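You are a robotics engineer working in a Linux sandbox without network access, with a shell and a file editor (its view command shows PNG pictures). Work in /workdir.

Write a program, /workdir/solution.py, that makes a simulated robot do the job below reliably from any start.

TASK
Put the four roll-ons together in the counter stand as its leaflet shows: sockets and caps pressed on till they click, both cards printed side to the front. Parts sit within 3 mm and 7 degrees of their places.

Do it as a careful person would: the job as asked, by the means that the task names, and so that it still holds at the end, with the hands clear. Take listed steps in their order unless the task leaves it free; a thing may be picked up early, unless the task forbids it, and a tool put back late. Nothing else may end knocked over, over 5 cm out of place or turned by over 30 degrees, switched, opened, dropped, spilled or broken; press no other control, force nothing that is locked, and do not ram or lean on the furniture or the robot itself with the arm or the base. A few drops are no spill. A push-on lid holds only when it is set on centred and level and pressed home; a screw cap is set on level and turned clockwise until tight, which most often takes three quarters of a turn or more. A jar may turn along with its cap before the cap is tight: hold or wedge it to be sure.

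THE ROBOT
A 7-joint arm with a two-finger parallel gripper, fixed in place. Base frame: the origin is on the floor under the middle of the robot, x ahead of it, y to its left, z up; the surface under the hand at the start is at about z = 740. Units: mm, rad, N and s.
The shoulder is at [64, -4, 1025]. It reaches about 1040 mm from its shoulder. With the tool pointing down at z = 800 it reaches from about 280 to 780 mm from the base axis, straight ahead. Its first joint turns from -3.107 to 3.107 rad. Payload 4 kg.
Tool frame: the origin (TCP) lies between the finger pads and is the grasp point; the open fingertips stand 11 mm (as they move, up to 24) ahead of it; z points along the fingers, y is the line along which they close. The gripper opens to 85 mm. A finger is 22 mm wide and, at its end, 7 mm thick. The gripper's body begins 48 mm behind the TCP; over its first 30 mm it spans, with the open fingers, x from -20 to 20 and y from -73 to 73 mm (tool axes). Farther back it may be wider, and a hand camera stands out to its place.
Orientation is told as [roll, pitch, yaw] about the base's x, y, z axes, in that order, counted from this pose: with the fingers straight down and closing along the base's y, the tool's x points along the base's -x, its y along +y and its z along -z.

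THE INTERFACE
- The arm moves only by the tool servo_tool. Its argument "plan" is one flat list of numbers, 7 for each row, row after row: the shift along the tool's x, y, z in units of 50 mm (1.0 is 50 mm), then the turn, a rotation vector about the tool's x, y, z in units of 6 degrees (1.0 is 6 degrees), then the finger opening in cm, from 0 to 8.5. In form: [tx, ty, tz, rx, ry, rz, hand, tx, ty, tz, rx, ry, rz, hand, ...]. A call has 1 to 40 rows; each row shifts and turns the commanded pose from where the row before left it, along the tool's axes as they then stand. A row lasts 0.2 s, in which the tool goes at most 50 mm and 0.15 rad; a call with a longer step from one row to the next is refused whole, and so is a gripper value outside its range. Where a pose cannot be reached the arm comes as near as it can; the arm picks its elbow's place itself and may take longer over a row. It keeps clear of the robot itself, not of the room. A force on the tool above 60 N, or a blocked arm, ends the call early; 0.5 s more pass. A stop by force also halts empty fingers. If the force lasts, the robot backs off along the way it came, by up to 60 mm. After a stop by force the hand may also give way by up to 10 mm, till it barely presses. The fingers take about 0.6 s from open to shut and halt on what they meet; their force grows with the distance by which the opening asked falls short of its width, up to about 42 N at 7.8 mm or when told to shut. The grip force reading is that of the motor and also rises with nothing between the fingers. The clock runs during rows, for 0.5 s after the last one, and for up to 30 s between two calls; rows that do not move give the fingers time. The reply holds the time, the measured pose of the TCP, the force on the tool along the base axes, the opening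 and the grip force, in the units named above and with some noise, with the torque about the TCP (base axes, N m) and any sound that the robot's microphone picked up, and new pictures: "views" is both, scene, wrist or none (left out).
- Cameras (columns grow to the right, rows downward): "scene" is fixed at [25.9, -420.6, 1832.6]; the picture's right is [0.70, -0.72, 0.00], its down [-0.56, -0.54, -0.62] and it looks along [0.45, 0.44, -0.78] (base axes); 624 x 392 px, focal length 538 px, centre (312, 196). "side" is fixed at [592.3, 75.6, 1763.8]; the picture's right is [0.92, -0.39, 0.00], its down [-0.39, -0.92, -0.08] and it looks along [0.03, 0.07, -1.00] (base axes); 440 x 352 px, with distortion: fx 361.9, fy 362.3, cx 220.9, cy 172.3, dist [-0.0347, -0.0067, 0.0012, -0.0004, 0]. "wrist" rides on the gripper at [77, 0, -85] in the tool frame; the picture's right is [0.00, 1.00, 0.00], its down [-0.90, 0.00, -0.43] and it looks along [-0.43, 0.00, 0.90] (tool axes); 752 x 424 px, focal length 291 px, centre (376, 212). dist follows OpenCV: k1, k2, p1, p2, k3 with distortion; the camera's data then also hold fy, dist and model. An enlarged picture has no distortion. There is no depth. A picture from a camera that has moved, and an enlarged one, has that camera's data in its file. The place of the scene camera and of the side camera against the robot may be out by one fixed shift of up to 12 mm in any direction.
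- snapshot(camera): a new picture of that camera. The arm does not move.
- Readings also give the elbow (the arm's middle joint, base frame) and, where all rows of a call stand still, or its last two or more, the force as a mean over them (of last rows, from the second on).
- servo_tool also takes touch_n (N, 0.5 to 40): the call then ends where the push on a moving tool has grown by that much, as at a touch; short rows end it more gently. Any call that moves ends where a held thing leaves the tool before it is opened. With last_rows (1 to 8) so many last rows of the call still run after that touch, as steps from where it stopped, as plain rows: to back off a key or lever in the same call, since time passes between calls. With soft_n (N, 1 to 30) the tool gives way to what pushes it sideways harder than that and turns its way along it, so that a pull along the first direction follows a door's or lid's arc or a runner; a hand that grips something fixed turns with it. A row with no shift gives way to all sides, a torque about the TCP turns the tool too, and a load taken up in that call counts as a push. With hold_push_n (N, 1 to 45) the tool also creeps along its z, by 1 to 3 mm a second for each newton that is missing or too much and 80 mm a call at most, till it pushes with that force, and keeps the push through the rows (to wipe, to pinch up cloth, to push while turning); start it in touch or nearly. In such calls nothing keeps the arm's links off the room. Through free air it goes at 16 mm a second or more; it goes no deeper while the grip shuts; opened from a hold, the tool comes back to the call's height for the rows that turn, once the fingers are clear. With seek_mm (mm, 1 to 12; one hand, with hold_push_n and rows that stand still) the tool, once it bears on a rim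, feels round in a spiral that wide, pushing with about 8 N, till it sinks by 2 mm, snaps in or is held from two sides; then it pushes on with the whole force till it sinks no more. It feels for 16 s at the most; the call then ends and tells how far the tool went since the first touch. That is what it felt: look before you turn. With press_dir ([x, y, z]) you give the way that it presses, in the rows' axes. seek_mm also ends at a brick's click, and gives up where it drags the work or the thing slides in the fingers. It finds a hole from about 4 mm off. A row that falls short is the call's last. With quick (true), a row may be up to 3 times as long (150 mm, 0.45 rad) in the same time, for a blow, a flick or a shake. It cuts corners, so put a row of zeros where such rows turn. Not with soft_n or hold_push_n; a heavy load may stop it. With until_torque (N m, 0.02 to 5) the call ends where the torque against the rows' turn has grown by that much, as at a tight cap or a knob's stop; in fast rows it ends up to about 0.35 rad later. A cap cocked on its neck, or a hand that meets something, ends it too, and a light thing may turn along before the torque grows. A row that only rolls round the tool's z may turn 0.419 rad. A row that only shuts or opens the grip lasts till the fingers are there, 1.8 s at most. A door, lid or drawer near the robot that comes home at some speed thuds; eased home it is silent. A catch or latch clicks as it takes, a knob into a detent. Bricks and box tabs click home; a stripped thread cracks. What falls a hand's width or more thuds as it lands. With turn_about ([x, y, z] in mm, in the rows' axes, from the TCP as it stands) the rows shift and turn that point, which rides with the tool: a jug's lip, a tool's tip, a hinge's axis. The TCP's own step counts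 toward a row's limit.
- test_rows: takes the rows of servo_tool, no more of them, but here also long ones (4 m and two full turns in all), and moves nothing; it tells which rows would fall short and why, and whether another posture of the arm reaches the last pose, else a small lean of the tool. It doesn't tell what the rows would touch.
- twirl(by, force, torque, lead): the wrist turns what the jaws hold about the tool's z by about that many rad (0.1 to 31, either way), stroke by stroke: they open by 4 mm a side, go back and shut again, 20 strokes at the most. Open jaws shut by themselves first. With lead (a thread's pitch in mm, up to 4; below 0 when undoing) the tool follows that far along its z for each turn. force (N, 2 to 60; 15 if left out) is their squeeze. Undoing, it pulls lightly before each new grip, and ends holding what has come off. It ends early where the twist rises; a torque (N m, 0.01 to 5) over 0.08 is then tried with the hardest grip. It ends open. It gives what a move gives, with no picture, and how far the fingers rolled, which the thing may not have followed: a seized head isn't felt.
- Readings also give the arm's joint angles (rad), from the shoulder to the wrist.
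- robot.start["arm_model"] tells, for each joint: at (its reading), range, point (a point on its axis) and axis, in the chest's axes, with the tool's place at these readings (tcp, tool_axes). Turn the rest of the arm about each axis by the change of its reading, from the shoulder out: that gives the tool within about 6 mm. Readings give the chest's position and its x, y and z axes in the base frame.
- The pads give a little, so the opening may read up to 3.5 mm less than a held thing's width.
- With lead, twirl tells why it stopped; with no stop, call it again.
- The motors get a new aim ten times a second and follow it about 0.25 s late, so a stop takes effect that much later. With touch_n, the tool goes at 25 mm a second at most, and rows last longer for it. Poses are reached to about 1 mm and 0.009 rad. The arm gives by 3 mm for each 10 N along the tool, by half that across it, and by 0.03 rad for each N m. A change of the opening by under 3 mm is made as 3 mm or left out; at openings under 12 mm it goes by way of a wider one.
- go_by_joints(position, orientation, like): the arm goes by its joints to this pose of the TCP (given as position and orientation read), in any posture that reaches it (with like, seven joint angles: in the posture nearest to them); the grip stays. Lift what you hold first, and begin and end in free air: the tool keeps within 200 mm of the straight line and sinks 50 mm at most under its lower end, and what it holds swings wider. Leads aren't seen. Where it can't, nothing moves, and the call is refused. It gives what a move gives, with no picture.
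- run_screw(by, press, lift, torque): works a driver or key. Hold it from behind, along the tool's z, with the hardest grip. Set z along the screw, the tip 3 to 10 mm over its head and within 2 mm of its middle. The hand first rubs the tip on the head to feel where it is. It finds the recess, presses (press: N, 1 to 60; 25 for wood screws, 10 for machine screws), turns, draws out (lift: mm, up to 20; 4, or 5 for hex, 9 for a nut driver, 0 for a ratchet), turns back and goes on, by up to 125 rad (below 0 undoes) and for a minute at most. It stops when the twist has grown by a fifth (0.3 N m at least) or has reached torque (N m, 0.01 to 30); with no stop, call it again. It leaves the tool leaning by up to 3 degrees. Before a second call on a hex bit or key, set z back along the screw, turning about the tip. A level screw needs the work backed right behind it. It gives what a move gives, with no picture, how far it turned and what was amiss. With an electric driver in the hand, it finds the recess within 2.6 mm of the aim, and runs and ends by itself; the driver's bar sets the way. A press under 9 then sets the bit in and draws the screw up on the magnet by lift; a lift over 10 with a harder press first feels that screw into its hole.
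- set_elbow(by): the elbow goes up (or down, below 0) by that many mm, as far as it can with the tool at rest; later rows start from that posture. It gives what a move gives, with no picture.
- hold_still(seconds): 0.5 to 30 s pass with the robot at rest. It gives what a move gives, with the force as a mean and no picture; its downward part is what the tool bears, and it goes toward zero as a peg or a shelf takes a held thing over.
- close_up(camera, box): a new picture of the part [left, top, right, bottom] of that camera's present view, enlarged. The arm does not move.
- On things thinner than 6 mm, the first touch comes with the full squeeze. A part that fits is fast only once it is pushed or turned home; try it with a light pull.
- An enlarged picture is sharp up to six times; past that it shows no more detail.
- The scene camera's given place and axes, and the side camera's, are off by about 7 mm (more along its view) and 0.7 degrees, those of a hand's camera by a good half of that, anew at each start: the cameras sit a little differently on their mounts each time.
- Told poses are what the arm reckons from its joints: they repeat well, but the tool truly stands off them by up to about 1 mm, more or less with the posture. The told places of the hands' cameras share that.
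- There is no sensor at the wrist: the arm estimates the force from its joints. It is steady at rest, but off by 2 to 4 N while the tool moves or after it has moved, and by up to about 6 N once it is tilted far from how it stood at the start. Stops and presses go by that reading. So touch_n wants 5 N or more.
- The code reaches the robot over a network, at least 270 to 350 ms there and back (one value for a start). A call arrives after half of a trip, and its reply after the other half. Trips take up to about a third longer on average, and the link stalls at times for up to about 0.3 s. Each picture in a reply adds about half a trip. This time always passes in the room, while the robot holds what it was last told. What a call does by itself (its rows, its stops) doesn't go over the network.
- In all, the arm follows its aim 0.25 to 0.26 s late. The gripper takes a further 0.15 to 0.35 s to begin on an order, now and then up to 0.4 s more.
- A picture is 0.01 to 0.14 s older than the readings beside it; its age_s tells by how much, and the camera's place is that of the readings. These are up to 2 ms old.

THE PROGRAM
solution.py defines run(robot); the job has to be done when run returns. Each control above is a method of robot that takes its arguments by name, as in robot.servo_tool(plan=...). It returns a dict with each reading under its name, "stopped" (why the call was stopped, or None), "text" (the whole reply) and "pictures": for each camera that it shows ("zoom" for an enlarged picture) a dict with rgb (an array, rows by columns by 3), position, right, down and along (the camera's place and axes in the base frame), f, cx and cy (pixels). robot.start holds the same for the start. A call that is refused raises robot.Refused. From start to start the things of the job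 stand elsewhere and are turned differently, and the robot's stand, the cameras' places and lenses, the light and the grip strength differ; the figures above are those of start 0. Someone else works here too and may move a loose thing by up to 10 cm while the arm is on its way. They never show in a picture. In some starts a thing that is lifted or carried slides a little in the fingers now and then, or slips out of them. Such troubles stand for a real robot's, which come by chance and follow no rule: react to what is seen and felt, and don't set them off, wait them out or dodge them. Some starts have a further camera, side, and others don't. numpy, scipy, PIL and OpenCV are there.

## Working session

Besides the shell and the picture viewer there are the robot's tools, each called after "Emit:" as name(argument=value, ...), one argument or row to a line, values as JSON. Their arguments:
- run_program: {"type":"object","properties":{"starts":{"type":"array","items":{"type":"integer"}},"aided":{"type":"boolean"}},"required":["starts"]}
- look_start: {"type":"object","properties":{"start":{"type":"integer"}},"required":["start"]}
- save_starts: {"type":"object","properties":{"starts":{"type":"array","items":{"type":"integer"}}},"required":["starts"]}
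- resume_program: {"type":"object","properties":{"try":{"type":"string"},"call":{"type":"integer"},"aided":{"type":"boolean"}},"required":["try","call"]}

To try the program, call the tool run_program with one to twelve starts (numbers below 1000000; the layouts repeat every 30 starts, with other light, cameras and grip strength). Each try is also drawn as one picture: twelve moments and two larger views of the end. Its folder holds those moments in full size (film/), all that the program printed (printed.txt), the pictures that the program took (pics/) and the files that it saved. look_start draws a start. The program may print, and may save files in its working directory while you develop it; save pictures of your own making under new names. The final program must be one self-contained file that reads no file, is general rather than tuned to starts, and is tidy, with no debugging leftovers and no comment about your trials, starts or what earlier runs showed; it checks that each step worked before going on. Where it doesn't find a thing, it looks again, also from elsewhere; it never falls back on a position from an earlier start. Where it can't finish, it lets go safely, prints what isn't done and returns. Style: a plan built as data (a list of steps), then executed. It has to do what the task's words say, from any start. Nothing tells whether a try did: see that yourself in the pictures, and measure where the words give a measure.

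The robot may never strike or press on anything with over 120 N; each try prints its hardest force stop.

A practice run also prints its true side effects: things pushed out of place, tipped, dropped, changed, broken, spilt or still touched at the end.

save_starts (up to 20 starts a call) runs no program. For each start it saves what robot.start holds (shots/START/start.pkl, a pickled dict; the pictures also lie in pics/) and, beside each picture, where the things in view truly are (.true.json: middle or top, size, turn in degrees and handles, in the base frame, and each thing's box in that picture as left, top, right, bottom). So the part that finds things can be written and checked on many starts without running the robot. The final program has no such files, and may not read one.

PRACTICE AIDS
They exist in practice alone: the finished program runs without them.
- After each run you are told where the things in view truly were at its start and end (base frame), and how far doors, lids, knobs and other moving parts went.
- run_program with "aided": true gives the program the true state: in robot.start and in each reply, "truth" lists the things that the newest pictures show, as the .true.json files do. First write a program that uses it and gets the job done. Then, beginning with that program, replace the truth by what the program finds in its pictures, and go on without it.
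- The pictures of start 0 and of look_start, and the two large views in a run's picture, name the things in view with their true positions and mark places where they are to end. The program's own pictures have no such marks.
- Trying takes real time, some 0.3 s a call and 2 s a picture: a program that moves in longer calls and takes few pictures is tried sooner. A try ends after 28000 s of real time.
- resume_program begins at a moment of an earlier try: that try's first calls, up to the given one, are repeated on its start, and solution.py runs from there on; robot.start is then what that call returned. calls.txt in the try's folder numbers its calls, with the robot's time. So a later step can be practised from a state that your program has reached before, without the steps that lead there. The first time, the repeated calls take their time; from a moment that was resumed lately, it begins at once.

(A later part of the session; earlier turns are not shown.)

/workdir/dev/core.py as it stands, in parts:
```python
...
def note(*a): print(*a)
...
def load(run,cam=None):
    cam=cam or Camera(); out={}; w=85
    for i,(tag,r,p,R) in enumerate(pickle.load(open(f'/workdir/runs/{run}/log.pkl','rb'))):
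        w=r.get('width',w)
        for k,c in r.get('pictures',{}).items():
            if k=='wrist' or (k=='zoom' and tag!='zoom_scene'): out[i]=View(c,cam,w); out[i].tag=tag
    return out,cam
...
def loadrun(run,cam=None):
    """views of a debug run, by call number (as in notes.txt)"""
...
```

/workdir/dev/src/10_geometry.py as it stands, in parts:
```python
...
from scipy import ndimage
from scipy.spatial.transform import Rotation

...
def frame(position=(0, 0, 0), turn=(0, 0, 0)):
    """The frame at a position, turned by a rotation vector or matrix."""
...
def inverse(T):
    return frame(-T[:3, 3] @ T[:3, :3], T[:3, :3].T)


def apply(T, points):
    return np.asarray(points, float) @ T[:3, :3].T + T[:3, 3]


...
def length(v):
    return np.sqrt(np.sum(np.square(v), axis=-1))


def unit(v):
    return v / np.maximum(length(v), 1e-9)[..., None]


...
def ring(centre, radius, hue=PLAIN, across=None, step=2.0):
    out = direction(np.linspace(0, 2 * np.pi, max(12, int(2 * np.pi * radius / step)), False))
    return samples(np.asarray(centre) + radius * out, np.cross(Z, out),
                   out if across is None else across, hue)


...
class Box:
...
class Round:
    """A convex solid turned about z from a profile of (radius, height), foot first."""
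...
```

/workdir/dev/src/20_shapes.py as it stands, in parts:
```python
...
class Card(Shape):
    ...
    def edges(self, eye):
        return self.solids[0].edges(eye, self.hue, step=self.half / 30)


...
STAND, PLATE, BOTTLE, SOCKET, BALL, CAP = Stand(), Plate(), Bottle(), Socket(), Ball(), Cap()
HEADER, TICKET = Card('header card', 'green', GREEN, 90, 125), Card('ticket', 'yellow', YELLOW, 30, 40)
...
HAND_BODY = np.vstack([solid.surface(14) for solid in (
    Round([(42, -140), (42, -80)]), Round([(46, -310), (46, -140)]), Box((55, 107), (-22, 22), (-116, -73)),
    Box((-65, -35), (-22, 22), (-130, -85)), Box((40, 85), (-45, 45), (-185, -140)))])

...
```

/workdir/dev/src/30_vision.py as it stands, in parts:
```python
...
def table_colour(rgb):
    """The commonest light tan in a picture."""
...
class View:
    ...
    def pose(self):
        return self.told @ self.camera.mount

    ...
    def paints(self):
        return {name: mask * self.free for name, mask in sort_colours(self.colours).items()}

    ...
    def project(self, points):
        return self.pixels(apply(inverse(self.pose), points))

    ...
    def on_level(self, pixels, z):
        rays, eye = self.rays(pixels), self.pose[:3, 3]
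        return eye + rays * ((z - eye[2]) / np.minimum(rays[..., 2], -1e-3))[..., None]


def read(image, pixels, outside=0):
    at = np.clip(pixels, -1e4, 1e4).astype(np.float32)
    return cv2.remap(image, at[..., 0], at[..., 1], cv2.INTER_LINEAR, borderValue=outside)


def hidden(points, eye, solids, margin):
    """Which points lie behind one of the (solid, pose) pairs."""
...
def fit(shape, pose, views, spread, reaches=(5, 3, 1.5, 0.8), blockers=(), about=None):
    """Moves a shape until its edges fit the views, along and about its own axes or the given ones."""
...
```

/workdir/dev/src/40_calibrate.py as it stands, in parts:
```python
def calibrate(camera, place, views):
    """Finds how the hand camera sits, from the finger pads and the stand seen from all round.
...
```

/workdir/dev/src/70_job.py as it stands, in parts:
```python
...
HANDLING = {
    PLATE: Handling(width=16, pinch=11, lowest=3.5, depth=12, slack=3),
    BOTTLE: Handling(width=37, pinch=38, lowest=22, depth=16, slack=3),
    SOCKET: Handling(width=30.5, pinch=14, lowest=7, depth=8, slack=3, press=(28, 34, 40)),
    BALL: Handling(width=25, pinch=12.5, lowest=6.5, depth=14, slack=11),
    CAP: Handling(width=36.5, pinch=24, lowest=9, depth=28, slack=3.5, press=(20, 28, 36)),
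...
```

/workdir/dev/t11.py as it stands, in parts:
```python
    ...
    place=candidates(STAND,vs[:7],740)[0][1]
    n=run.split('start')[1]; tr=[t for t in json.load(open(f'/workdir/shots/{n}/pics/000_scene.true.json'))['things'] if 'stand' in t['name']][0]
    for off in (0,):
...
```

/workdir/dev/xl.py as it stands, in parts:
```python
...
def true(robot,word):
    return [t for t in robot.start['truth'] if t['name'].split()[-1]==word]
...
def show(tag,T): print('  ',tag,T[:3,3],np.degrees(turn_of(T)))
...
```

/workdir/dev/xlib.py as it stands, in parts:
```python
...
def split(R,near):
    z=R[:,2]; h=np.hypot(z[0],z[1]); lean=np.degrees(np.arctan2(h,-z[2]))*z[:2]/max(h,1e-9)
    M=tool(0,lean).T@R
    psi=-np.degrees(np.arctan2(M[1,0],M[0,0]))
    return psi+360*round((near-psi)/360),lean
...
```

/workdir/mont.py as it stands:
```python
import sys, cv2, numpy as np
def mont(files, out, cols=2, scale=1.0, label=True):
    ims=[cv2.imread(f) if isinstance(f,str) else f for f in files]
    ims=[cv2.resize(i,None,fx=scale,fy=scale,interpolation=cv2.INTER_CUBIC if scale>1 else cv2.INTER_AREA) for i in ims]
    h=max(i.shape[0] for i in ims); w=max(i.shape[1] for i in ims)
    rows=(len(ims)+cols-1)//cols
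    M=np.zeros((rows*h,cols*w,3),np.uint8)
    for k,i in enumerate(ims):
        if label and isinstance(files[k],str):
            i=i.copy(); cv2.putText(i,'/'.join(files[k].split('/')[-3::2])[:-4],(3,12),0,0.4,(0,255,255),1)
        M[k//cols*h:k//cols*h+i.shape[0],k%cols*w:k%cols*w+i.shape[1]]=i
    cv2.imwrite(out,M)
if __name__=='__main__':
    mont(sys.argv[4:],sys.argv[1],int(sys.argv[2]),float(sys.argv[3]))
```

View /workdir/v/a.png

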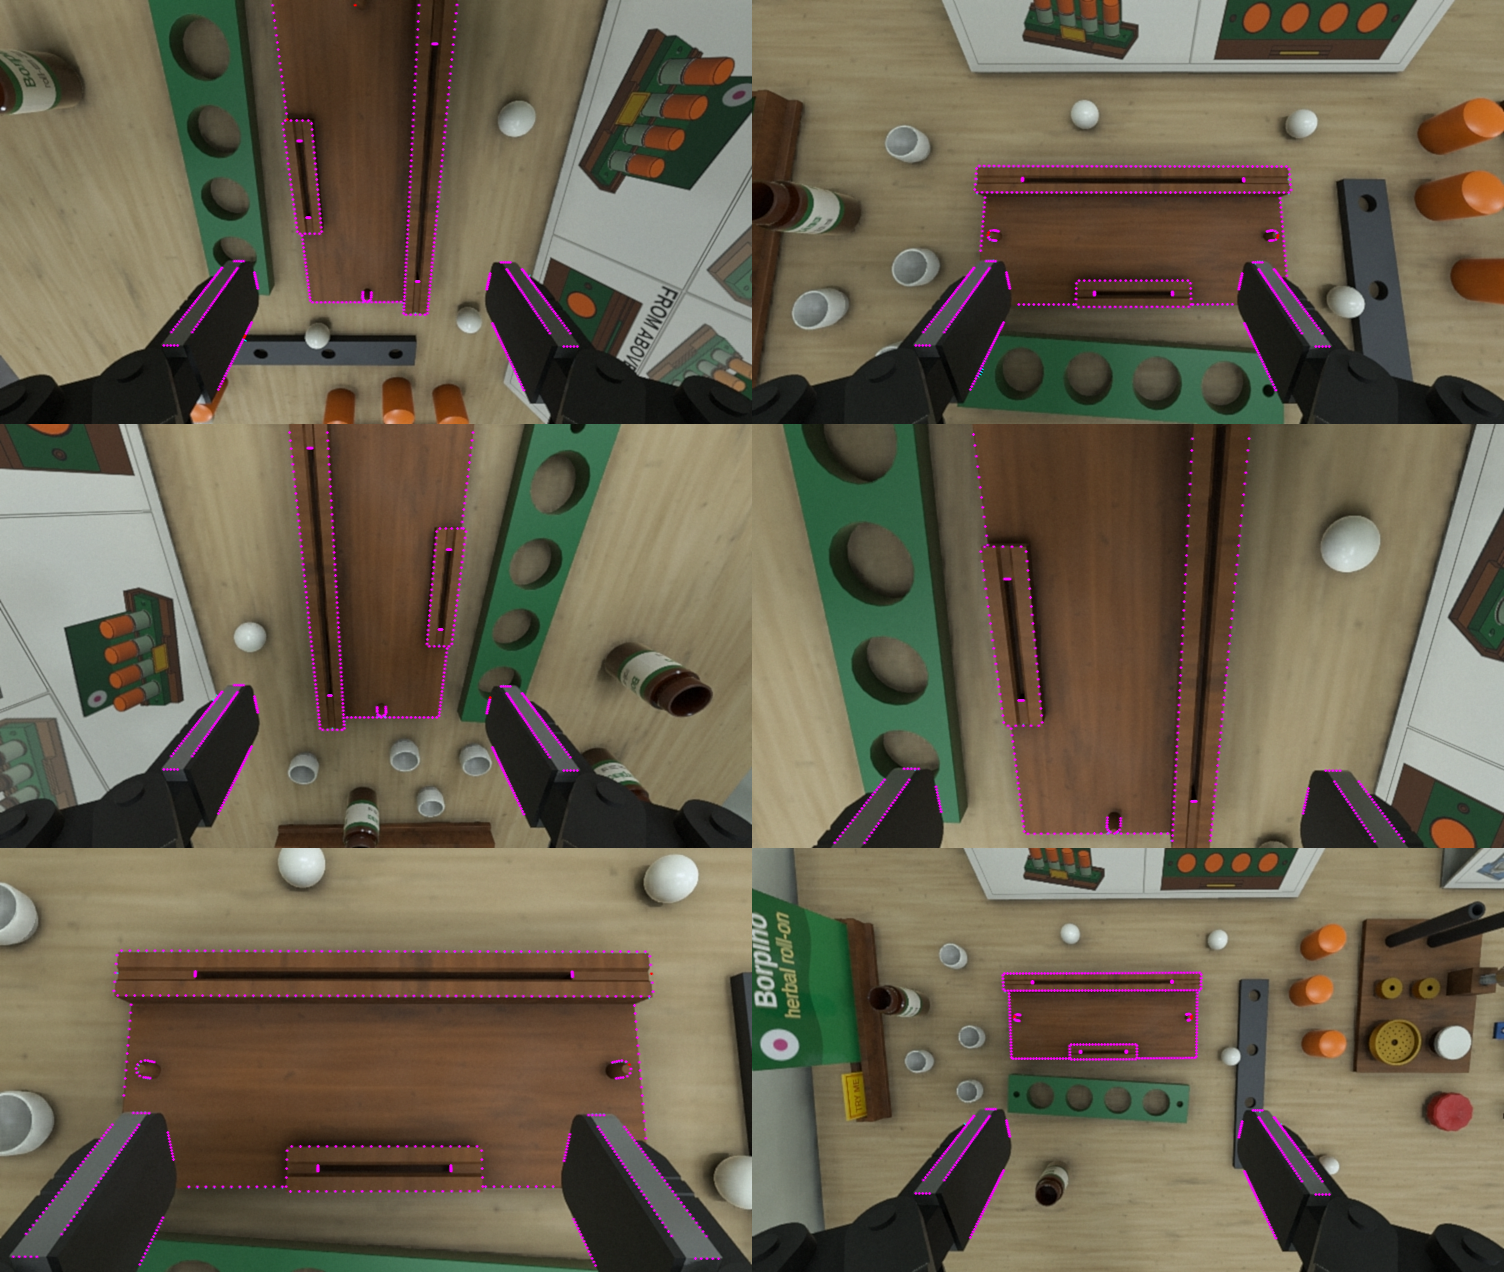

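```bash
cd /workdir/runs; for s in 1 4 7 10; do echo "--- $s"; grep -n "TROUBLE\|!!\|found \[\|Error\|end," 017_start$s/notes.txt | cut -c1-330 | head -14; done; echo; sed -n '/==== header/,$p' 017_start12/notes.txt | cut -c1-150
```

```text
--- 1
6:  26 found [('ba', 355, -157), ('ba', 684, -18), ('ba', 705, -232), ('ba', 707, 197), ('bo', 405, 352), ('bo', 412, 272), ('bo', 498, 362), ('bo', 711, 81), ('ca', 458, -207), ('ca', 565, -218), ('ca', 663, -175), ('ca', 762, -229), ('he', 595, 436), ('pl', 367, 21), ('so', 405, 190), ('so', 473, 206), ('so', 582, 290), ('so',
11:  30 TROUBLE the plate is not where it was
13:  47 found [('ba', 355, -157), ('ba', 684, -18), ('ba', 705, -232), ('ba', 707, 197), ('bo', 405, 352), ('bo', 412, 272), ('bo', 497, 362), ('bo', 711, 81), ('ca', 458, -207), ('ca', 565, -218), ('ca', 663, -175), ('ca', 762, -229), ('he', 595, 440), ('pl', 293, -17), ('so', 405, 190), ('so', 474, 206), ('so', 582, 290), ('so
197: 355    !! 701.2 [593.6, 433.8, 917.7] 18.9 {'stopped': 'stopped in row 15: the force on the tool passed its limit at 60 N (the readings are from after the stop); the commanded pose is now the measured one'}
198: 355 TROUBLE the hand did not get where it was sent (stopped in row 15: the force on the tool passed its limit at 60 N (the readings are from after the stop); the commanded pose is now the measured one)
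200: 375 found [('ba', 582, -13), ('ba', 584, 41), ('ba', 585, 96), ('ba', 588, 149), ('bo', 582, -13), ('bo', 583, 40), ('bo', 584, 95), ('bo', 587, 149), ('ca', 582, -13), ('ca', 584, 41), ('ca', 585, 96), ('ca', 587, 149), ('he', 595, 440), ('pl', 584, 67), ('so', 582, -13), ('so', 584, 40), ('so', 585, 96), ('so', 587, 149),
210: 388 TROUBLE the hand did not get where it was sent (None)
211: 389    !! 776.3 [603.9, 416.2, 926.9] 19.5 {'the wrist leant on something, up to 61 N': '', 'stopped': 'stopped in row 3: the arm was blocked (hand on something outside); the commanded pose is now the measured one'}
213: 409 found [('ba', 582, -13), ('ba', 584, 41), ('ba', 585, 96), ('ba', 588, 149), ('bo', 582, -13), ('bo', 583, 40), ('bo', 584, 95), ('bo', 587, 149), ('ca', 582, -13), ('ca', 584, 41), ('ca', 585, 96), ('ca', 587, 149), ('he', 595, 439), ('pl', 584, 67), ('so', 582, -13), ('so', 584, 40), ('so', 585, 96), ('so', 587, 149),
214: 409 end, real 986 cpu 92
--- 4
6:  26 found [('ba', 423, 29), ('ba', 468, -322), ('ba', 497, -24), ('ba', 729, -104), ('bo', 412, 361), ('bo', 501, 340), ('bo', 716, 191), ('bo', 722, -20), ('ca', 420, -140), ('ca', 508, -179), ('ca', 628, -207), ('ca', 696, -217), ('he', 738, 450), ('pl', 377, 129), ('so', 499, 284), ('so', 566, 318), ('so', 638, 304), ('so'
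194: 346    !! 721.5 [741.6, 434.5, 917.1] 19.5 {'the wrist leant on something, up to 35 N': '', 'stopped': 'stopped in row 2: the arm was blocked (hand on something outside); the commanded pose is now the measured one'}
195: 346 TROUBLE the hand did not get where it was sent (stopped in row 2: the arm was blocked (hand on something outside); the commanded pose is now the measured one)
196: 347    !! 723.2 [744.1, 431.3, 951.1] 19.5 {'the wrist leant on something, up to 22 N': '', 'stopped': 'stopped in row 2: the arm was blocked; the commanded pose is now the measured one'}
198: 364 found [('ba', 615, 100), ('ba', 616, -11), ('ba', 616, 152), ('ba', 617, 43), ('bo', 616, -11), ('bo', 616, 44), ('bo', 616, 97), ('bo', 616, 151), ('ca', 615, 98), ('ca', 617, -11), ('ca', 617, 43), ('ca', 617, 153), ('he', 739, 450), ('pl', 616, 70), ('so', 615, 97), ('so', 617, -11), ('so', 617, 44), ('so', 617, 151)
207: 375    !! 793.0 [721.9, 432.0, 914.7] 19.2 {'the wrist leant on something, up to 25 N': '', 'stopped': 'stopped in row 14: the arm was blocked; the commanded pose is now the measured one'}
208: 375 TROUBLE the hand did not get where it was sent (stopped in row 14: the arm was blocked; the commanded pose is now the measured one)
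210: 393 found [('ba', 615, 100), ('ba', 616, -11), ('ba', 616, 152), ('ba', 617, 43), ('bo', 616, -11), ('bo', 616, 44), ('bo', 616, 97), ('bo', 616, 151), ('ca', 615, 98), ('ca', 617, -11), ('ca', 617, 43), ('ca', 617, 153), ('he', 739, 451), ('pl', 616, 70), ('so', 615, 97), ('so', 617, -11), ('so', 617, 44), ('so', 617, 151)
211: 393 end, real 934 cpu 75
--- 7
6:  26 found [('ba', 365, 45), ('ba', 583, -210), ('ba', 705, 27), ('ba', 814, -297), ('bo', 361, 112), ('bo', 365, 242), ('bo', 703, 102), ('ca', 415, -103), ('ca', 503, -226), ('ca', 649, -186), ('ca', 718, -178), ('he', 742, 429), ('pl', 495, 70), ('so', 470, 234), ('so', 589, 264), ('so', 657, 292), ('so', 721, 235), ('st', 
48:  93 TROUBLE no bottle within reach
50: 110 found [('ba', 365, 45), ('ba', 583, -210), ('ba', 705, 28), ('ba', 814, -297), ('bo', 597, -37), ('bo', 598, 17), ('bo', 600, 72), ('ca', 415, -103), ('ca', 503, -226), ('ca', 649, -186), ('ca', 718, -178), ('he', 742, 429), ('pl', 600, 45), ('so', 470, 234), ('so', 589, 264), ('so', 658, 292), ('so', 721, 235), ('st', 6
51: 110 TROUBLE no bottle within reach
53: 128 found [('ba', 365, 45), ('ba', 583, -210), ('ba', 705, 28), ('ba', 814, -297), ('bo', 597, -37), ('bo', 598, 17), ('bo', 600, 72), ('ca', 415, -102), ('ca', 503, -226), ('ca', 650, -186), ('ca', 718, -178), ('he', 743, 430), ('pl', 600, 45), ('so', 470, 234), ('so', 589, 264), ('so', 657, 292), ('so', 721, 235), ('st', 6
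54: 128 end, real 320 cpu 44
--- 10
6:  27 found [('ba', 366, -1), ('ba', 390, -79), ('ba', 411, 98), ('ba', 710, 93), ('bo', 310, 229), ('bo', 422, 247), ('bo', 791, 301), ('ca', 359, -154), ('ca', 470, -238), ('ca', 594, -258), ('ca', 754, -266), ('he', 615, 341), ('pl', 487, 20), ('so', 509, 207), ('so', 559, 247), ('so', 641, 185), ('so', 659, 248), ('st', 607
48:  95 TROUBLE no bottle within reach
50: 112 found [('ba', 366, -1), ('ba', 390, -79), ('ba', 411, 98), ('ba', 710, 93), ('bo', 606, 45), ('bo', 610, -8), ('bo', 615, -62), ('ca', 359, -154), ('ca', 470, -238), ('ca', 594, -258), ('ca', 754, -266), ('he', 615, 341), ('pl', 608, 19), ('so', 509, 207), ('so', 559, 247), ('so', 641, 185), ('so', 659, 248), ('st', 607,
51: 112 TROUBLE no bottle within reach
53: 130 found [('ba', 366, -1), ('ba', 390, -79), ('ba', 411, 97), ('ba', 710, 93), ('bo', 606, 45), ('bo', 610, -8), ('bo', 615, -62), ('ca', 359, -154), ('ca', 470, -238), ('ca', 594, -258), ('ca', 754, -266), ('he', 615, 341), ('pl', 608, 19), ('so', 509, 207), ('so', 559, 247), ('so', 641, 185), ('so', 659, 248), ('st', 607,
54: 130 end, real 318 cpu 46

 356 ==== header card
 357 travel 3.2 5 [749.5 183.4 935.1] [-153.    18.4    9.4]
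 359 travel 1.2 5 [591.  270.9 929.5] [-153.    27.1   13.8]
 361 travel 0.0 5 [690.5 153.3 927.5] [-153.    42.9   21.9]
 364 card 0.87 347 [-0.6 -0.1 -1.2] [718.8 333.8 747.3] [-2.5  0.   7.4]
 364 print 0.56 0.98 0.193
 364 print 0.65 0.98 0.197
 365 choose 32.0 [718.8 333.8 747.3] [-171.6   44.7    3.9]
 366 travel 45.6 5 [714.6 338.6 909.2] [-171.6   44.7    3.9]
 370 found 0.98 164 [-0.3  1.1 -0. ]
 374 grip 0.79 85 [2.8 0.3 1.1] [-0.1 -2.1 -0.3]
 374 travel 38.9 5 [656.3 -16.3 915.9] [-269.3    0.7  -46.9]
 377 stand 0.89 96 [-0.1  0.1]
 378 grip 0.94 89 [-0.2 -0.2 -0. ] [0.7 0.2 1.1]
 380 gap -0.0 [2.5 1.8]
 385 seated 0.96 68 [-0.  -0.3  0.1] [ 1.2  0.  -0. ]
 385 top -2.8
 393 seated 1.0 92 [-0.2 -0.9  0.3] [-0.5 -0.   0.1]
 393 top 0.2
 393 ==== ticket
 394 travel 0.0 5 [627.2 166.2 892.6] [-149.    17.7   10.6]
 397 travel 0.0 5 [554.9 122.7 884.7] [-149.    33.4   20.1]
 400 travel 0.0 5 [673.8 194.3 915.4] [-149.    -0.6   -0.4]
 403 card 0.89 297 [-0.2  0.1 -1.2] [585.9 317.1 747.3] [-1.1 -0.2  7.1]
 403 print 0.52 0.9 0.216
 403 print 0.64 0.9 0.244
 403 print 0.37 0.9 0.257
 404 choose 15.8 [585.9 317.1 747.3] [-172.9    0.2   -1. ]
 405 travel 9.1 1 [585.7 318.1 833.6] [-172.9    0.2   -1. ]
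 408 found 0.91 204 [-0.3  0.1  0. ]
 412 grip 0.86 103 [ 0.2 -0.5 -1.8] [-0.4  0.6 -0.2]
 412 travel 3.7 5 [552.2 -23.5 837.6] [-269.4    9.9    0.9]
 414 stand 0.87 85 [ 0.4 -0.3]
 415 grip 0.91 103 [ 0.7 -0.  -1.8] [-0.3  0.2  0. ]
 417 gap 2.7 [0.6 0.1]
 422 seated 0.95 65 [0.6 0.7 1. ] [8.7 0.  0.1]
 422 top -5.3
 430 seated 0.92 65 [0.8 0.8 1.1] [8.9 0.  0. ]
 430 top -5.4
 438 seated 0.94 72 [0.1 0.4 0.7] [8.6 0.  0. ]
 438 top -5.5
 446 seated 0.97 96 [-1.3 -0.3 -0.4] [-9.4 -0.  -0.1]
 446 top 6.3
 456 seated 0.98 63 [0.  0.5 1. ] [ 9.   0.  -0.1]
 456 top -5.7
 464 seated 1.0 63 [-0.7  0.1  0.6] [-1.  -0.  -0.1]
 464 top 0.8
 465 end, real 1169 cpu 71
```

```bash
cd /workdir/dev; cat > t12.py <<'E'
from core import *
ims=[]
for run,p in (('017_start7',(934,275,780)),('017_start10',(640,412,780)),('017_start9',(658,470,780))):
    V,cam=loadrun(run); vs=list(V.values())[:7]
    for v in vs[2:6]:
        im=v.rgb[...,::-1].copy(); cv2.circle(im,tuple(v.project(np.array(p,float)).astype(int)),30,(255,0,255),1); ims.append(im)
mont(ims,'/workdir/v/a.png',4,0.55)
E
python3 t12.py; python3 - <<'E'
import json
for t in json.load(open('/workdir/shots/10/pics/000_scene.true.json'))['things']:
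    if 'bottle' in t['name'] or 'card' in t['name']: print({k:v for k,v in t.items() if k!='box'})
E
```

```text
{'name': 'green header card', 'centre': [616.0, 343.0, 810.0], 'size': [180.0, 3.0, 125.0], 'yaw': 8.0, 'tilt': 2, 'foot_top_z': [748.0, 873.0]}
{'name': 'brown roll-on bottle', 'centre': [311.0, 229.0, 772.0], 'size': [37.0, 37.0, 64.0], 'yaw': -126.0, 'tilt': 0, 'foot_top_z': [740.0, 804.0]}
{'name': 'brown roll-on bottle', 'centre': [792.0, 301.0, 772.0], 'size': [37.0, 37.0, 64.0], 'yaw': 106.0, 'tilt': 0, 'foot_top_z': [740.0, 804.0]}
{'name': 'brown roll-on bottle', 'centre': [423.0, 248.0, 772.0], 'size': [37.0, 37.0, 64.0], 'yaw': -65.0, 'tilt': 0, 'foot_top_z': [740.0, 804.0]}
{'name': 'brown roll-on bottle', 'centre': [595.0, 413.0, 772.0], 'size': [37.0, 37.0, 64.0], 'yaw': 72.0, 'tilt': 0, 'foot_top_z': [740.0, 804.0]}
```

View /workdir/v/a.png

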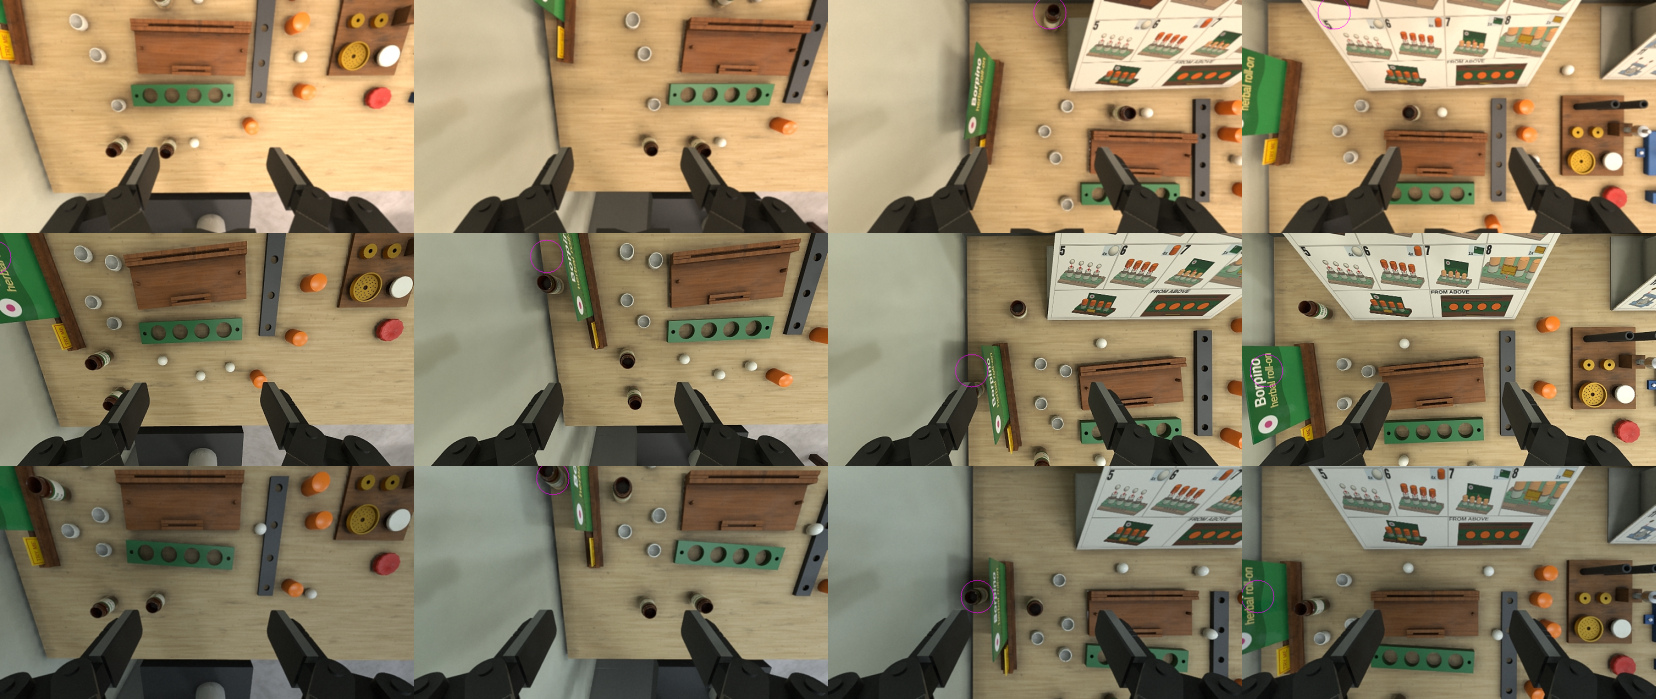

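```bash
cd /workdir/dev; cp -r src src_017; cat > src/50_detect.py <<'E'
# ---------------------------------------------------------------- finding things on the table

CELL, RACK_HEIGHT, UNSEEN = 4.0, 31.0, 320.0
GRID = np.stack(np.meshgrid(np.arange(120, 1120, CELL), np.arange(-720, 720, CELL), [0.0], indexing='ij'), -1)[:, :, 0]


def evidence(views, paint, z):
    """For each cell of the grid at height z, the share of the views in which it has the paint.

    A view in which something else is in the way counts little.
    """
    painted = seen = 0
    for view in views:
        pixels = view.project(GRID + z * Z)
        found, bare, free = (read(mask, pixels) for mask in (view.paints[paint], view.paints['table'], view.free))
        painted, seen = painted + found, seen + 0.6 * (found + bare) + 0.4 * free
    return painted / np.maximum(seen, 1.3)


@lru_cache(None)
def stencil(outline, turned, angle):
    """Weights that reward paint within an outline and penalise paint just outside it."""
    size = int((length(np.array(outline)) + 24) / CELL)
    offsets = CELL * np.moveaxis(np.mgrid[-size:size + 1, -size:size + 1, :1], 0, -1)[:, :, 0]
    local = np.abs(apply(frame(turn=-angle * Z), offsets))[..., :2]
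    outside = length(local) - outline[0] if turned else (local - outline).max(-1)
    inner, outer = outside < 0, (outside > 8) & (outside < 20)
    return (inner / inner.sum() - outer / outer.sum()).astype(np.float32)


def candidates(shape, views, level, wanted=1.0):
    """The likeliest places of a shape by its paint, as (score, pose); wanted weighs the cells."""
    paint = evidence(views, shape.paint, level + shape.level)
    angles = [0.0] if shape.turned else np.radians(np.arange(0, 180, 4))
    scores = np.array([cv2.filter2D(paint, -1, stencil(shape.outline, shape.turned, a)) for a in angles])
    best, found = wanted * scores.max(0), []
    while best.max() > 0.2 and len(found) < 3 * shape.count + 2:
        cell = np.unravel_index(best.argmax(), best.shape)
        found.append((best[cell], frame(GRID[cell] + level * Z, angles[scores[:, cell[0], cell[1]].argmax()] * Z)))
        best[length(GRID - GRID[cell]) < max(24, shape.outline[0] / 2)] = 0
    return found


class Thing:
    def __init__(self, shape, pose):
        self.shape, self.pose = shape, pose

    @property
    def solids(self):
        return [(solid, self.pose) for solid in self.shape.solids]

    @property
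    def middle(self):
        return apply(self.pose, self.shape.height / 2 * Z)

    @property
    def size(self):
        return length(np.array([*self.shape.outline, self.shape.height / 2]))

    def distance(self, points):
        local = apply(inverse(self.pose), points)
        return np.min([solid.distance(local) for solid in self.shape.solids], axis=0)


def rack(card):
    """What hides the foot of a card that stands in its rack."""
    return [(Box((-300, 300), (-10, 10), (-8, 23)), card)]


def showing(shape, place, views):
    """The views in which nothing stands in front of a round part at this place."""
    points = apply(place, ring(shape.level * Z, 0.6 * shape.outline[0])[:, :3])
    return [v for v in views if read(v.paints[shape.paint] + v.paints['table'], v.project(points)[None]).mean() > 0.4]


def identify(shape, place, views, blockers):
    """The best fit of a shape that stands upright near a place that its paint suggests."""
    if shape.flat:
        starts = [place @ frame((x, 0, 8)) for x in (0, -shape.half / 3, shape.half / 3)]
        starts = [fit(shape, s, views, (20, 20, 0, 0.03, 0, 0.3), shape.half / np.array([3, 4.5, 7, 11]), rack(s)).pose
                  for s in starts]
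        return best_of(fit(shape, s, views, (5, 5, 0, 0.03, 0, 0.1), (5, 3, 1.5), blockers + rack(s)) for s in starts)
    if shape.turned:
        views = showing(shape, place, views) or views
    spread = (10, 10, 5 * (shape is BALL), 0, 0, 0.2 * (not shape.turned))
    return fit(shape, place, views, spread, (8, 5, 3, 1.5), blockers)


def print_side(card, views, blockers):
    """Above 0 where the print is on the side that the card's pose has it, below 0 where it is not."""
    shape, votes = card.shape, 0
    face = np.stack(np.meshgrid(np.linspace(4 - shape.half, shape.half - 4, 100), 0, np.linspace(25, shape.height - 3, 40)), -1)
    for view in views:
        eye = view.pose[:3, 3]
        facing = -unit(eye - card.middle) @ card.pose[:3, 1]
        points = apply(card.pose, face.reshape(-1, 3) - 1.4 * np.sign(facing) * Y)
        pixels = view.project(points)[None]
        seen = (read(view.free, pixels)[0] > 0.9) & ~hidden(points, eye, blockers, 2)
        if abs(facing) > 0.25 and seen.mean() > 0.25:
            tints = unit(read(view.colours, pixels)[0][seen])
            printed = np.mean(length(tints - np.median(tints, axis=0)) > 0.12)
            note('print', round(facing, 2), round(seen.mean(), 2), round(printed, 3))
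            votes += facing * (1 if printed > 0.025 else -1)
    return votes


def crowding(gaps, wish, softness):
    """The cost of the gaps that each pose leaves, where wish mm would be comfortable."""
    return (np.maximum(wish - gaps.min(1), 0) / softness) ** 2


class Bench:
    """What is known of the table: its outline, the parts, and how high anything else may stand."""
    cells = GRID[::2, ::2]

    def __init__(self):
        self.level, self.loose, self.built = 740.0, [], {}
        self.forget()

    def forget(self):
        self.outline, self.clutter = np.zeros((0, 2), np.float32), np.full(self.cells.shape[:2], UNSEEN)

    def things(self, *without):
        return [t for t in self.loose + list(self.built.values()) if t not in without]

    def blockers(self, *without):
        return [solid for thing in self.things(*without) for solid in thing.solids]

    def count(self, shape):
        return sum(thing.shape is shape for thing in self.things())

    def carve(self, view):
        """Wherever the table shows, nothing stands in the line of sight."""
        patches = ndimage.label(cv2.erode(cv2.medianBlur(view.paints['table'], 3), np.ones((5, 5))))[0]
        areas = np.bincount(patches.ravel(), patches.ravel() > 0)
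        table = (areas > max(areas.max() / 5, 4000))[patches].astype(np.float32)
        for z in np.arange(0, min(UNSEEN, view.pose[2, 3] - self.level - 50), 10):
            free = read(table, view.project(self.cells + (self.level + z) * Z)) > 0.5
            self.clutter[free] = np.minimum(self.clutter[free], z)
        bare = view.on_level(np.argwhere(table)[:, ::-1], self.level)
        bare = bare[length(bare - view.pose[:3, 3]) < 650, :2].astype(np.float32)
        self.outline = cv2.convexHull(np.vstack([self.outline, bare]))[:, 0]
        for thing in self.things():
            berth, height = (50, RACK_HEIGHT) if thing.shape.flat and thing in self.loose else (16, 0)
            near = thing.distance(self.cells + thing.middle[2] * Z) < berth
            self.clutter[near] = np.minimum(self.clutter[near], height)
        vars(self).pop('walls', None)
        vars(self).pop('room', None)

    @cached_property
    def walls(self):
        """For each cell, how far it is from the table's edges, where a wall may rise; none does at the robot."""
        edges = ConvexHull(self.outline).equations
        edges = edges[edges[:, 0] > -0.5]
        return 5 - (self.cells[..., :2] @ edges[:, :2].T + edges[:, 2]).max(-1)

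    @cached_property
    def room(self):
        """The distance to the clutter from each point of a grid over the table; negative within it."""
        heights = np.where(self.clutter < UNSEEN, self.clutter, np.inf)
        solid = np.where(self.walls < 22, 0, heights)[..., None] > 2 * CELL * np.arange(60) + CELL
        return 2 * CELL * np.where(solid, 0.5 - ndimage.distance_transform_edt(solid),
                                   ndimage.distance_transform_edt(~solid) - 0.5)

    def lookup(self, field, points):
        cells = np.moveaxis((points - self.cells[0, 0] - self.level * Z) / (2 * CELL), -1, 0)
        return ndimage.map_coordinates(field, cells[:field.ndim], order=1, mode='nearest')

    def risk(self, poses, points, without=()):
        """For each pose, how badly the points carried by it crowd what is on the table."""
        points = np.array([apply(pose, points) for pose in poses])
        risk = crowding(self.lookup(self.room, points), 14, 6)
        firm = [(points[..., 2] - self.level, 7, 2), (self.lookup(self.walls, points), 14, 4)]
        for thing in self.things(*without):
            near = length(points - thing.middle) < thing.size + 25
            if near.any():
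                firm.append((np.full(near.shape, np.inf), 14, 4))
                firm[-1][0][near] = thing.distance(points[near])
        return risk + sum(crowding(gaps, *ease) + 1000 * (gaps.min(1) < 1) for gaps, *ease in firm)

    def search(self, shapes, views):
        """Replaces what is known of these loose parts by what the views show."""
        self.loose = [t for t in self.loose if t.shape not in shapes]
        for paint in ('green', 'yellow', 'dark', 'orange', 'white'):
            found = []
            for shape in [s for s in shapes if s.paint == paint and self.count(s) < s.count]:
                for score, place in candidates(shape, views, self.level):
                    best = identify(shape, place, views, self.blockers())
                    if best.share > 0.45 and best.seen > 40:
                        found.append((score * best.share * min(best.seen, 200) ** 0.5, Thing(shape, best.pose)))
            for score, thing in sorted(found, key=lambda f: -f[0]):
                spot = thing.middle * [1, 1, 0] + (self.level + 12) * Z
                if self.count(thing.shape) < thing.shape.count and all(t.distance(spot) > 5 for t in self.things()):
                    self.loose.append(thing)
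                    thing.score = score  # note
                elif all(t.distance(spot) > 5 for t in self.things()): note('   spare', thing.shape.name, spot, round(score, 1))
E
python3 - <<'E'
p='/workdir/dev/src/30_vision.py'; s=open(p).read()
s+='''

def best_of(fits):
    return max(fits, key=lambda f: f.share)
'''
open(p,'w').write(s)
p='/workdir/dev/src/10_geometry.py'; s=open(p).read()
s=s.replace("from scipy.spatial.transform","from scipy.spatial import ConvexHull\nfrom scipy.spatial.transform")
open(p,'w').write(s)
p='/workdir/dev/src/20_shapes.py'; s=open(p).read()
s=s.replace('''    Round([(42, -140), (42, -80)]), Round([(46, -310), (46, -140)]), Box((55, 107), (-22, 22), (-116, -73)),
    Box((-65, -35), (-22, 22), (-130, -85)), Box((40, 85), (-45, 45), (-185, -140)))])''','''    Round([(42, -140), (42, -80)]), Round([(46, -265), (46, -140)]), Round([(66, -350), (66, -265)]),
    Box((55, 107), (-22, 22), (-116, -73)), Box((-65, -35), (-22, 22), (-130, -85)),
    Box((40, 85), (-45, 45), (-185, -140)))])''')
s=s.replace('''        return self.solids[0].edges(eye, self.hue, step=self.half / 30)
''','''        """The outline; the short edges across the card count more, as they alone place it when seen edge on."""
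        edges = self.solids[0].edges(eye, self.hue, True, self.half / 30)
        return np.repeat(edges, np.where(edges[:, 4] != 0, 3, edges[:, 9:].any(1)), axis=0)
''')
open(p,'w').write(s)
E
cat > t13.py <<'E'
from core import *
import core,time
np.set_printoptions(precision=0)
ims=[]
for run in sys.argv[1:]:
    V,cam=loadrun(run); vs=list(V.values())[:13]; cam.table_colour=table_colour(vs[0].rgb); close=vs[7:]; views=close[::2]+close[1::2]+vs[:7]
    fn=f'/tmp/cal_{run}.pk'
    if os.path.exists(fn): cam.mount,pose=pickle.load(open(fn,'rb'))
    else:
        c=candidates(STAND,vs[:7],740); print([round(x[0],2) for x in c]); pose=calibrate(cam,c[0][1],views).pose; pickle.dump((cam.mount,pose),open(fn,'wb'))
    t=time.time(); b=Bench(); b.level=pose[2,3]; b.built['stand']=Thing(STAND,pose); b.search(list(HANDLING),vs[:7]+close[::2])
    for v in vs[:7]+close[::2]: b.carve(v)
    n=run.split('start')[1]; tr=json.load(open(f'/workdir/shots/{n}/pics/000_scene.true.json'))['things']
    print(run,len(b.loose),round(time.time()-t,1),{s.name[:2]:[round(t.score,1) for t in b.loose if t.shape is s] for s in HANDLING})
    for t in tr:
        d=min(length((x.middle-t['centre'])[:2]) for x in b.things())
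        if d>4.5: print('   MISS',t['name'],t['centre'],round(d))
    he=[t for t in b.loose if t.shape is HEADER][0]; print('   wall at header',b.lookup(b.walls,he.middle[None]),'outline',b.outline.min(0),b.outline.max(0))
    im=cv2.applyColorMap((np.sqrt(b.clutter/320)*255).astype(np.uint8)[::-1,::-1],cv2.COLORMAP_JET); im[b.walls[::-1,::-1]<0]=0; im=cv2.resize(im,None,fx=3,fy=3,interpolation=0)
    for th in b.things():
        x,y=th.pose[:2,3]; cv2.putText(im,th.shape.name[:2],(int((720-y)/8*3)-8,int((1120-x)/8*3)+3),0,.35,(255,255,255))
    ims.append(im); pickle.dump((b.level,b.outline,b.clutter,[(t.shape.name,t.pose) for t in b.things()]),open(f'/tmp/bench_{n}.pk','wb'))
mont(ims,'/workdir/v/a.png',3,1)
E
time python3 t13.py 017_start{1,4,7,8,9,10,11,12} 016_start{2,3,5,6} 2>&1 | grep -v calibrate
```

```text
[np.float32(0.97), np.float32(0.62), np.float32(0.6), np.float32(0.4), np.float32(0.37)]
017_start1 19 12.5 {'pl': [np.float64(9.3)], 'bo': [np.float64(9.8), np.float64(9.3), np.float64(8.7), np.float64(6.6)], 'so': [np.float64(9.4), np.float64(9.2), np.float64(8.8), np.float64(8.8)], 'ba': [np.float64(13.9), np.float64(12.9), np.float64(12.2), np.float64(8.7)], 'ca': [np.float64(11.2), np.float64(11.1), np.float64(11.0), np.float64(10.6)], 'he': [np.float64(5.9)], 'ti': [np.float64(10.8)]}
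   wall at header [56.] outline [ 190. -802.] [998. 489.]
[np.float32(0.94), np.float32(0.6), np.float32(0.6), np.float32(0.4), np.float32(0.36)]
017_start4 19 13.3 {'pl': [np.float64(9.5)], 'bo': [np.float64(9.7), np.float64(9.5), np.float64(9.3), np.float64(9.0)], 'so': [np.float64(10.2), np.float64(10.2), np.float64(10.0), np.float64(9.5)], 'ba': [np.float64(13.1), np.float64(13.0), np.float64(12.9), np.float64(12.0)], 'ca': [np.float64(11.6), np.float64(11.3), np.float64(10.6), np.float64(10.3)], 'he': [np.float64(6.5)], 'ti': [np.float64(10.2)]}
   wall at header [40.] outline [ 191. -805.] [996. 489.]
[np.float32(0.96), np.float32(0.6), np.float32(0.6), np.float32(0.39), np.float32(0.38)]
017_start7 18 11.4 {'pl': [np.float64(8.0)], 'bo': [np.float64(8.8), np.float64(8.7), np.float64(7.7)], 'so': [np.float64(8.0), np.float64(7.6), np.float64(7.5), np.float64(6.6)], 'ba': [np.float64(12.6), np.float64(11.7), np.float64(11.5), np.float64(10.5)], 'ca': [np.float64(10.0), np.float64(9.5), np.float64(9.4), np.float64(9.1)], 'he': [np.float64(5.1)], 'ti': [np.float64(9.4)]}
   MISS brown roll-on bottle [934.0, 275.0, 772.0] 216
   wall at header [68.] outline [ 176. -797.] [994. 511.]
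[np.float32(0.98), np.float32(0.61), np.float32(0.61), np.float32(0.4), np.float32(0.38)]
017_start8 19 10.9 {'pl': [np.float64(8.8)], 'bo': [np.float64(9.4), np.float64(9.3), np.float64(9.2), np.float64(6.7)], 'so': [np.float64(9.2), np.float64(8.9), np.float64(8.8), np.float64(8.5)], 'ba': [np.float64(13.7), np.float64(12.5), np.float64(11.4), np.float64(9.9)], 'ca': [np.float64(11.1), np.float64(10.8), np.float64(10.3), np.float64(9.9)], 'he': [np.float64(9.2)], 'ti': [np.float64(10.3)]}
   wall at header [69.] outline [ 191. -811.] [994. 589.]
[np.float32(0.93), np.float32(0.61), np.float32(0.59), np.float32(0.44), np.float32(0.39)]
017_start9 19 10.0 {'pl': [np.float64(8.4)], 'bo': [np.float64(8.8), np.float64(8.2), np.float64(7.0), np.float64(4.4)], 'so': [np.float64(8.8), np.float64(8.3), np.float64(8.0), np.float64(7.7)], 'ba': [np.float64(12.9), np.float64(12.1), np.float64(11.0), np.float64(8.7)], 'ca': [np.float64(12.3), np.float64(11.8), np.float64(11.6), np.float64(10.7)], 'he': [np.float64(5.5)], 'ti': [np.float64(10.7)]}
   wall at header [88.] outline [ 187. -813.] [988. 488.]
[np.float32(0.97), np.float32(0.61), np.float32(0.6), np.float32(0.41), np.float32(0.37)]
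017_start10 19 10.0 {'pl': [np.float64(8.9)], 'bo': [np.float64(11.3), np.float64(10.8), np.float64(10.3), np.float64(5.3)], 'so': [np.float64(11.1), np.float64(10.8), np.float64(10.7), np.float64(10.1)], 'ba': [np.float64(13.4), np.float64(13.2), np.float64(12.8), np.float64(12.6)], 'ca': [np.float64(11.3), np.float64(10.9), np.float64(10.8), np.float64(10.2)], 'he': [np.float64(5.6)], 'ti': [np.float64(11.3)]}
   wall at header [99.] outline [ 192. -809.] [996. 438.]
[np.float32(0.95), np.float32(0.6), np.float32(0.59), np.float32(0.42), np.float32(0.42)]
017_start11 19 11.9 {'pl': [np.float64(9.3)], 'bo': [np.float64(9.2), np.float64(8.6), np.float64(8.0), np.float64(7.0)], 'so': [np.float64(8.7), np.float64(8.5), np.float64(8.2), np.float64(7.7)], 'ba': [np.float64(12.0), np.float64(11.9), np.float64(10.6), np.float64(10.3)], 'ca': [np.float64(11.5), np.float64(10.4), np.float64(9.5), np.float64(9.4)], 'he': [np.float64(5.6)], 'ti': [np.float64(11.8)]}
   wall at header [93.] outline [ 189. -794.] [992. 389.]
[np.float32(0.97), np.float32(0.62), np.float32(0.61), np.float32(0.44), np.float32(0.44)]
017_start12 19 10.9 {'pl': [np.float64(9.1)], 'bo': [np.float64(9.8), np.float64(8.7), np.float64(8.6), np.float64(8.3)], 'so': [np.float64(9.8), np.float64(9.1), np.float64(8.9), np.float64(8.6)], 'ba': [np.float64(13.4), np.float64(12.9), np.float64(12.6), np.float64(12.2)], 'ca': [np.float64(11.2), np.float64(11.1), np.float64(10.5), np.float64(10.4)], 'he': [np.float64(5.3)], 'ti': [np.float64(11.2)]}
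   wall at header [58.] outline [ 190. -811.] [994. 390.]
[np.float32(0.97), np.float32(0.61), np.float32(0.6), np.float32(0.4), np.float32(0.36)]
016_start2 19 16.0 {'pl': [np.float64(8.9)], 'bo': [np.float64(9.8), np.float64(9.7), np.float64(9.4), np.float64(8.4)], 'so': [np.float64(10.5), np.float64(10.4), np.float64(9.9), np.float64(9.9)], 'ba': [np.float64(13.9), np.float64(13.4), np.float64(13.4), np.float64(13.1)], 'ca': [np.float64(10.5), np.float64(10.3), np.float64(10.0), np.float64(9.9)], 'he': [np.float64(4.8)], 'ti': [np.float64(11.4)]}
   wall at header [66.] outline [ 191. -794.] [995. 441.]
[np.float32(0.98), np.float32(0.61), np.float32(0.61), np.float32(0.4), np.float32(0.4)]
016_start3 19 11.0 {'pl': [np.float64(9.4)], 'bo': [np.float64(9.0), np.float64(8.4), np.float64(8.2), np.float64(7.7)], 'so': [np.float64(9.3), np.float64(8.9), np.float64(8.9), np.float64(8.7)], 'ba': [np.float64(12.0), np.float64(11.8), np.float64(11.5), np.float64(11.0)], 'ca': [np.float64(10.3), np.float64(10.3), np.float64(10.1), np.float64(9.8)], 'he': [np.float64(5.8)], 'ti': [np.float64(9.3)]}
   wall at header [93.] outline [ 190. -793.] [997. 390.]
[np.float32(0.96), np.float32(0.61), np.float32(0.6), np.float32(0.4), np.float32(0.37)]
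016_start5 19 10.8 {'pl': [np.float64(9.4)], 'bo': [np.float64(8.6), np.float64(8.6), np.float64(8.2), np.float64(7.5)], 'so': [np.float64(8.2), np.float64(7.7), np.float64(7.5), np.float64(7.1)], 'ba': [np.float64(13.2), np.float64(12.3), np.float64(11.8), np.float64(11.6)], 'ca': [np.float64(10.8), np.float64(10.4), np.float64(10.3), np.float64(9.0)], 'he': [np.float64(5.5)], 'ti': [np.float64(11.1)]}
   wall at header [122.] outline [ 191. -802.] [997. 391.]
[np.float32(0.98), np.float32(0.6), np.float32(0.6), np.float32(0.39), np.float32(0.37)]
   spare header card [656. 554. 752.] 4.6
016_start6 19 11.5 {'pl': [np.float64(9.3)], 'bo': [np.float64(8.3), np.float64(8.1), np.float64(7.2), np.float64(6.1)], 'so': [np.float64(8.4), np.float64(8.3), np.float64(8.1), np.float64(8.0)], 'ba': [np.float64(12.4), np.float64(12.4), np.float64(12.2), np.float64(11.6)], 'ca': [np.float64(11.5), np.float64(10.4), np.float64(10.3), np.float64(9.5)], 'he': [np.float64(7.3)], 'ti': [np.float64(8.8)]}
   wall at header [46.] outline [ 193. -801.] [998. 589.]
real	3m21.160s
user	3m52.841s
sys	0m0.934s
```

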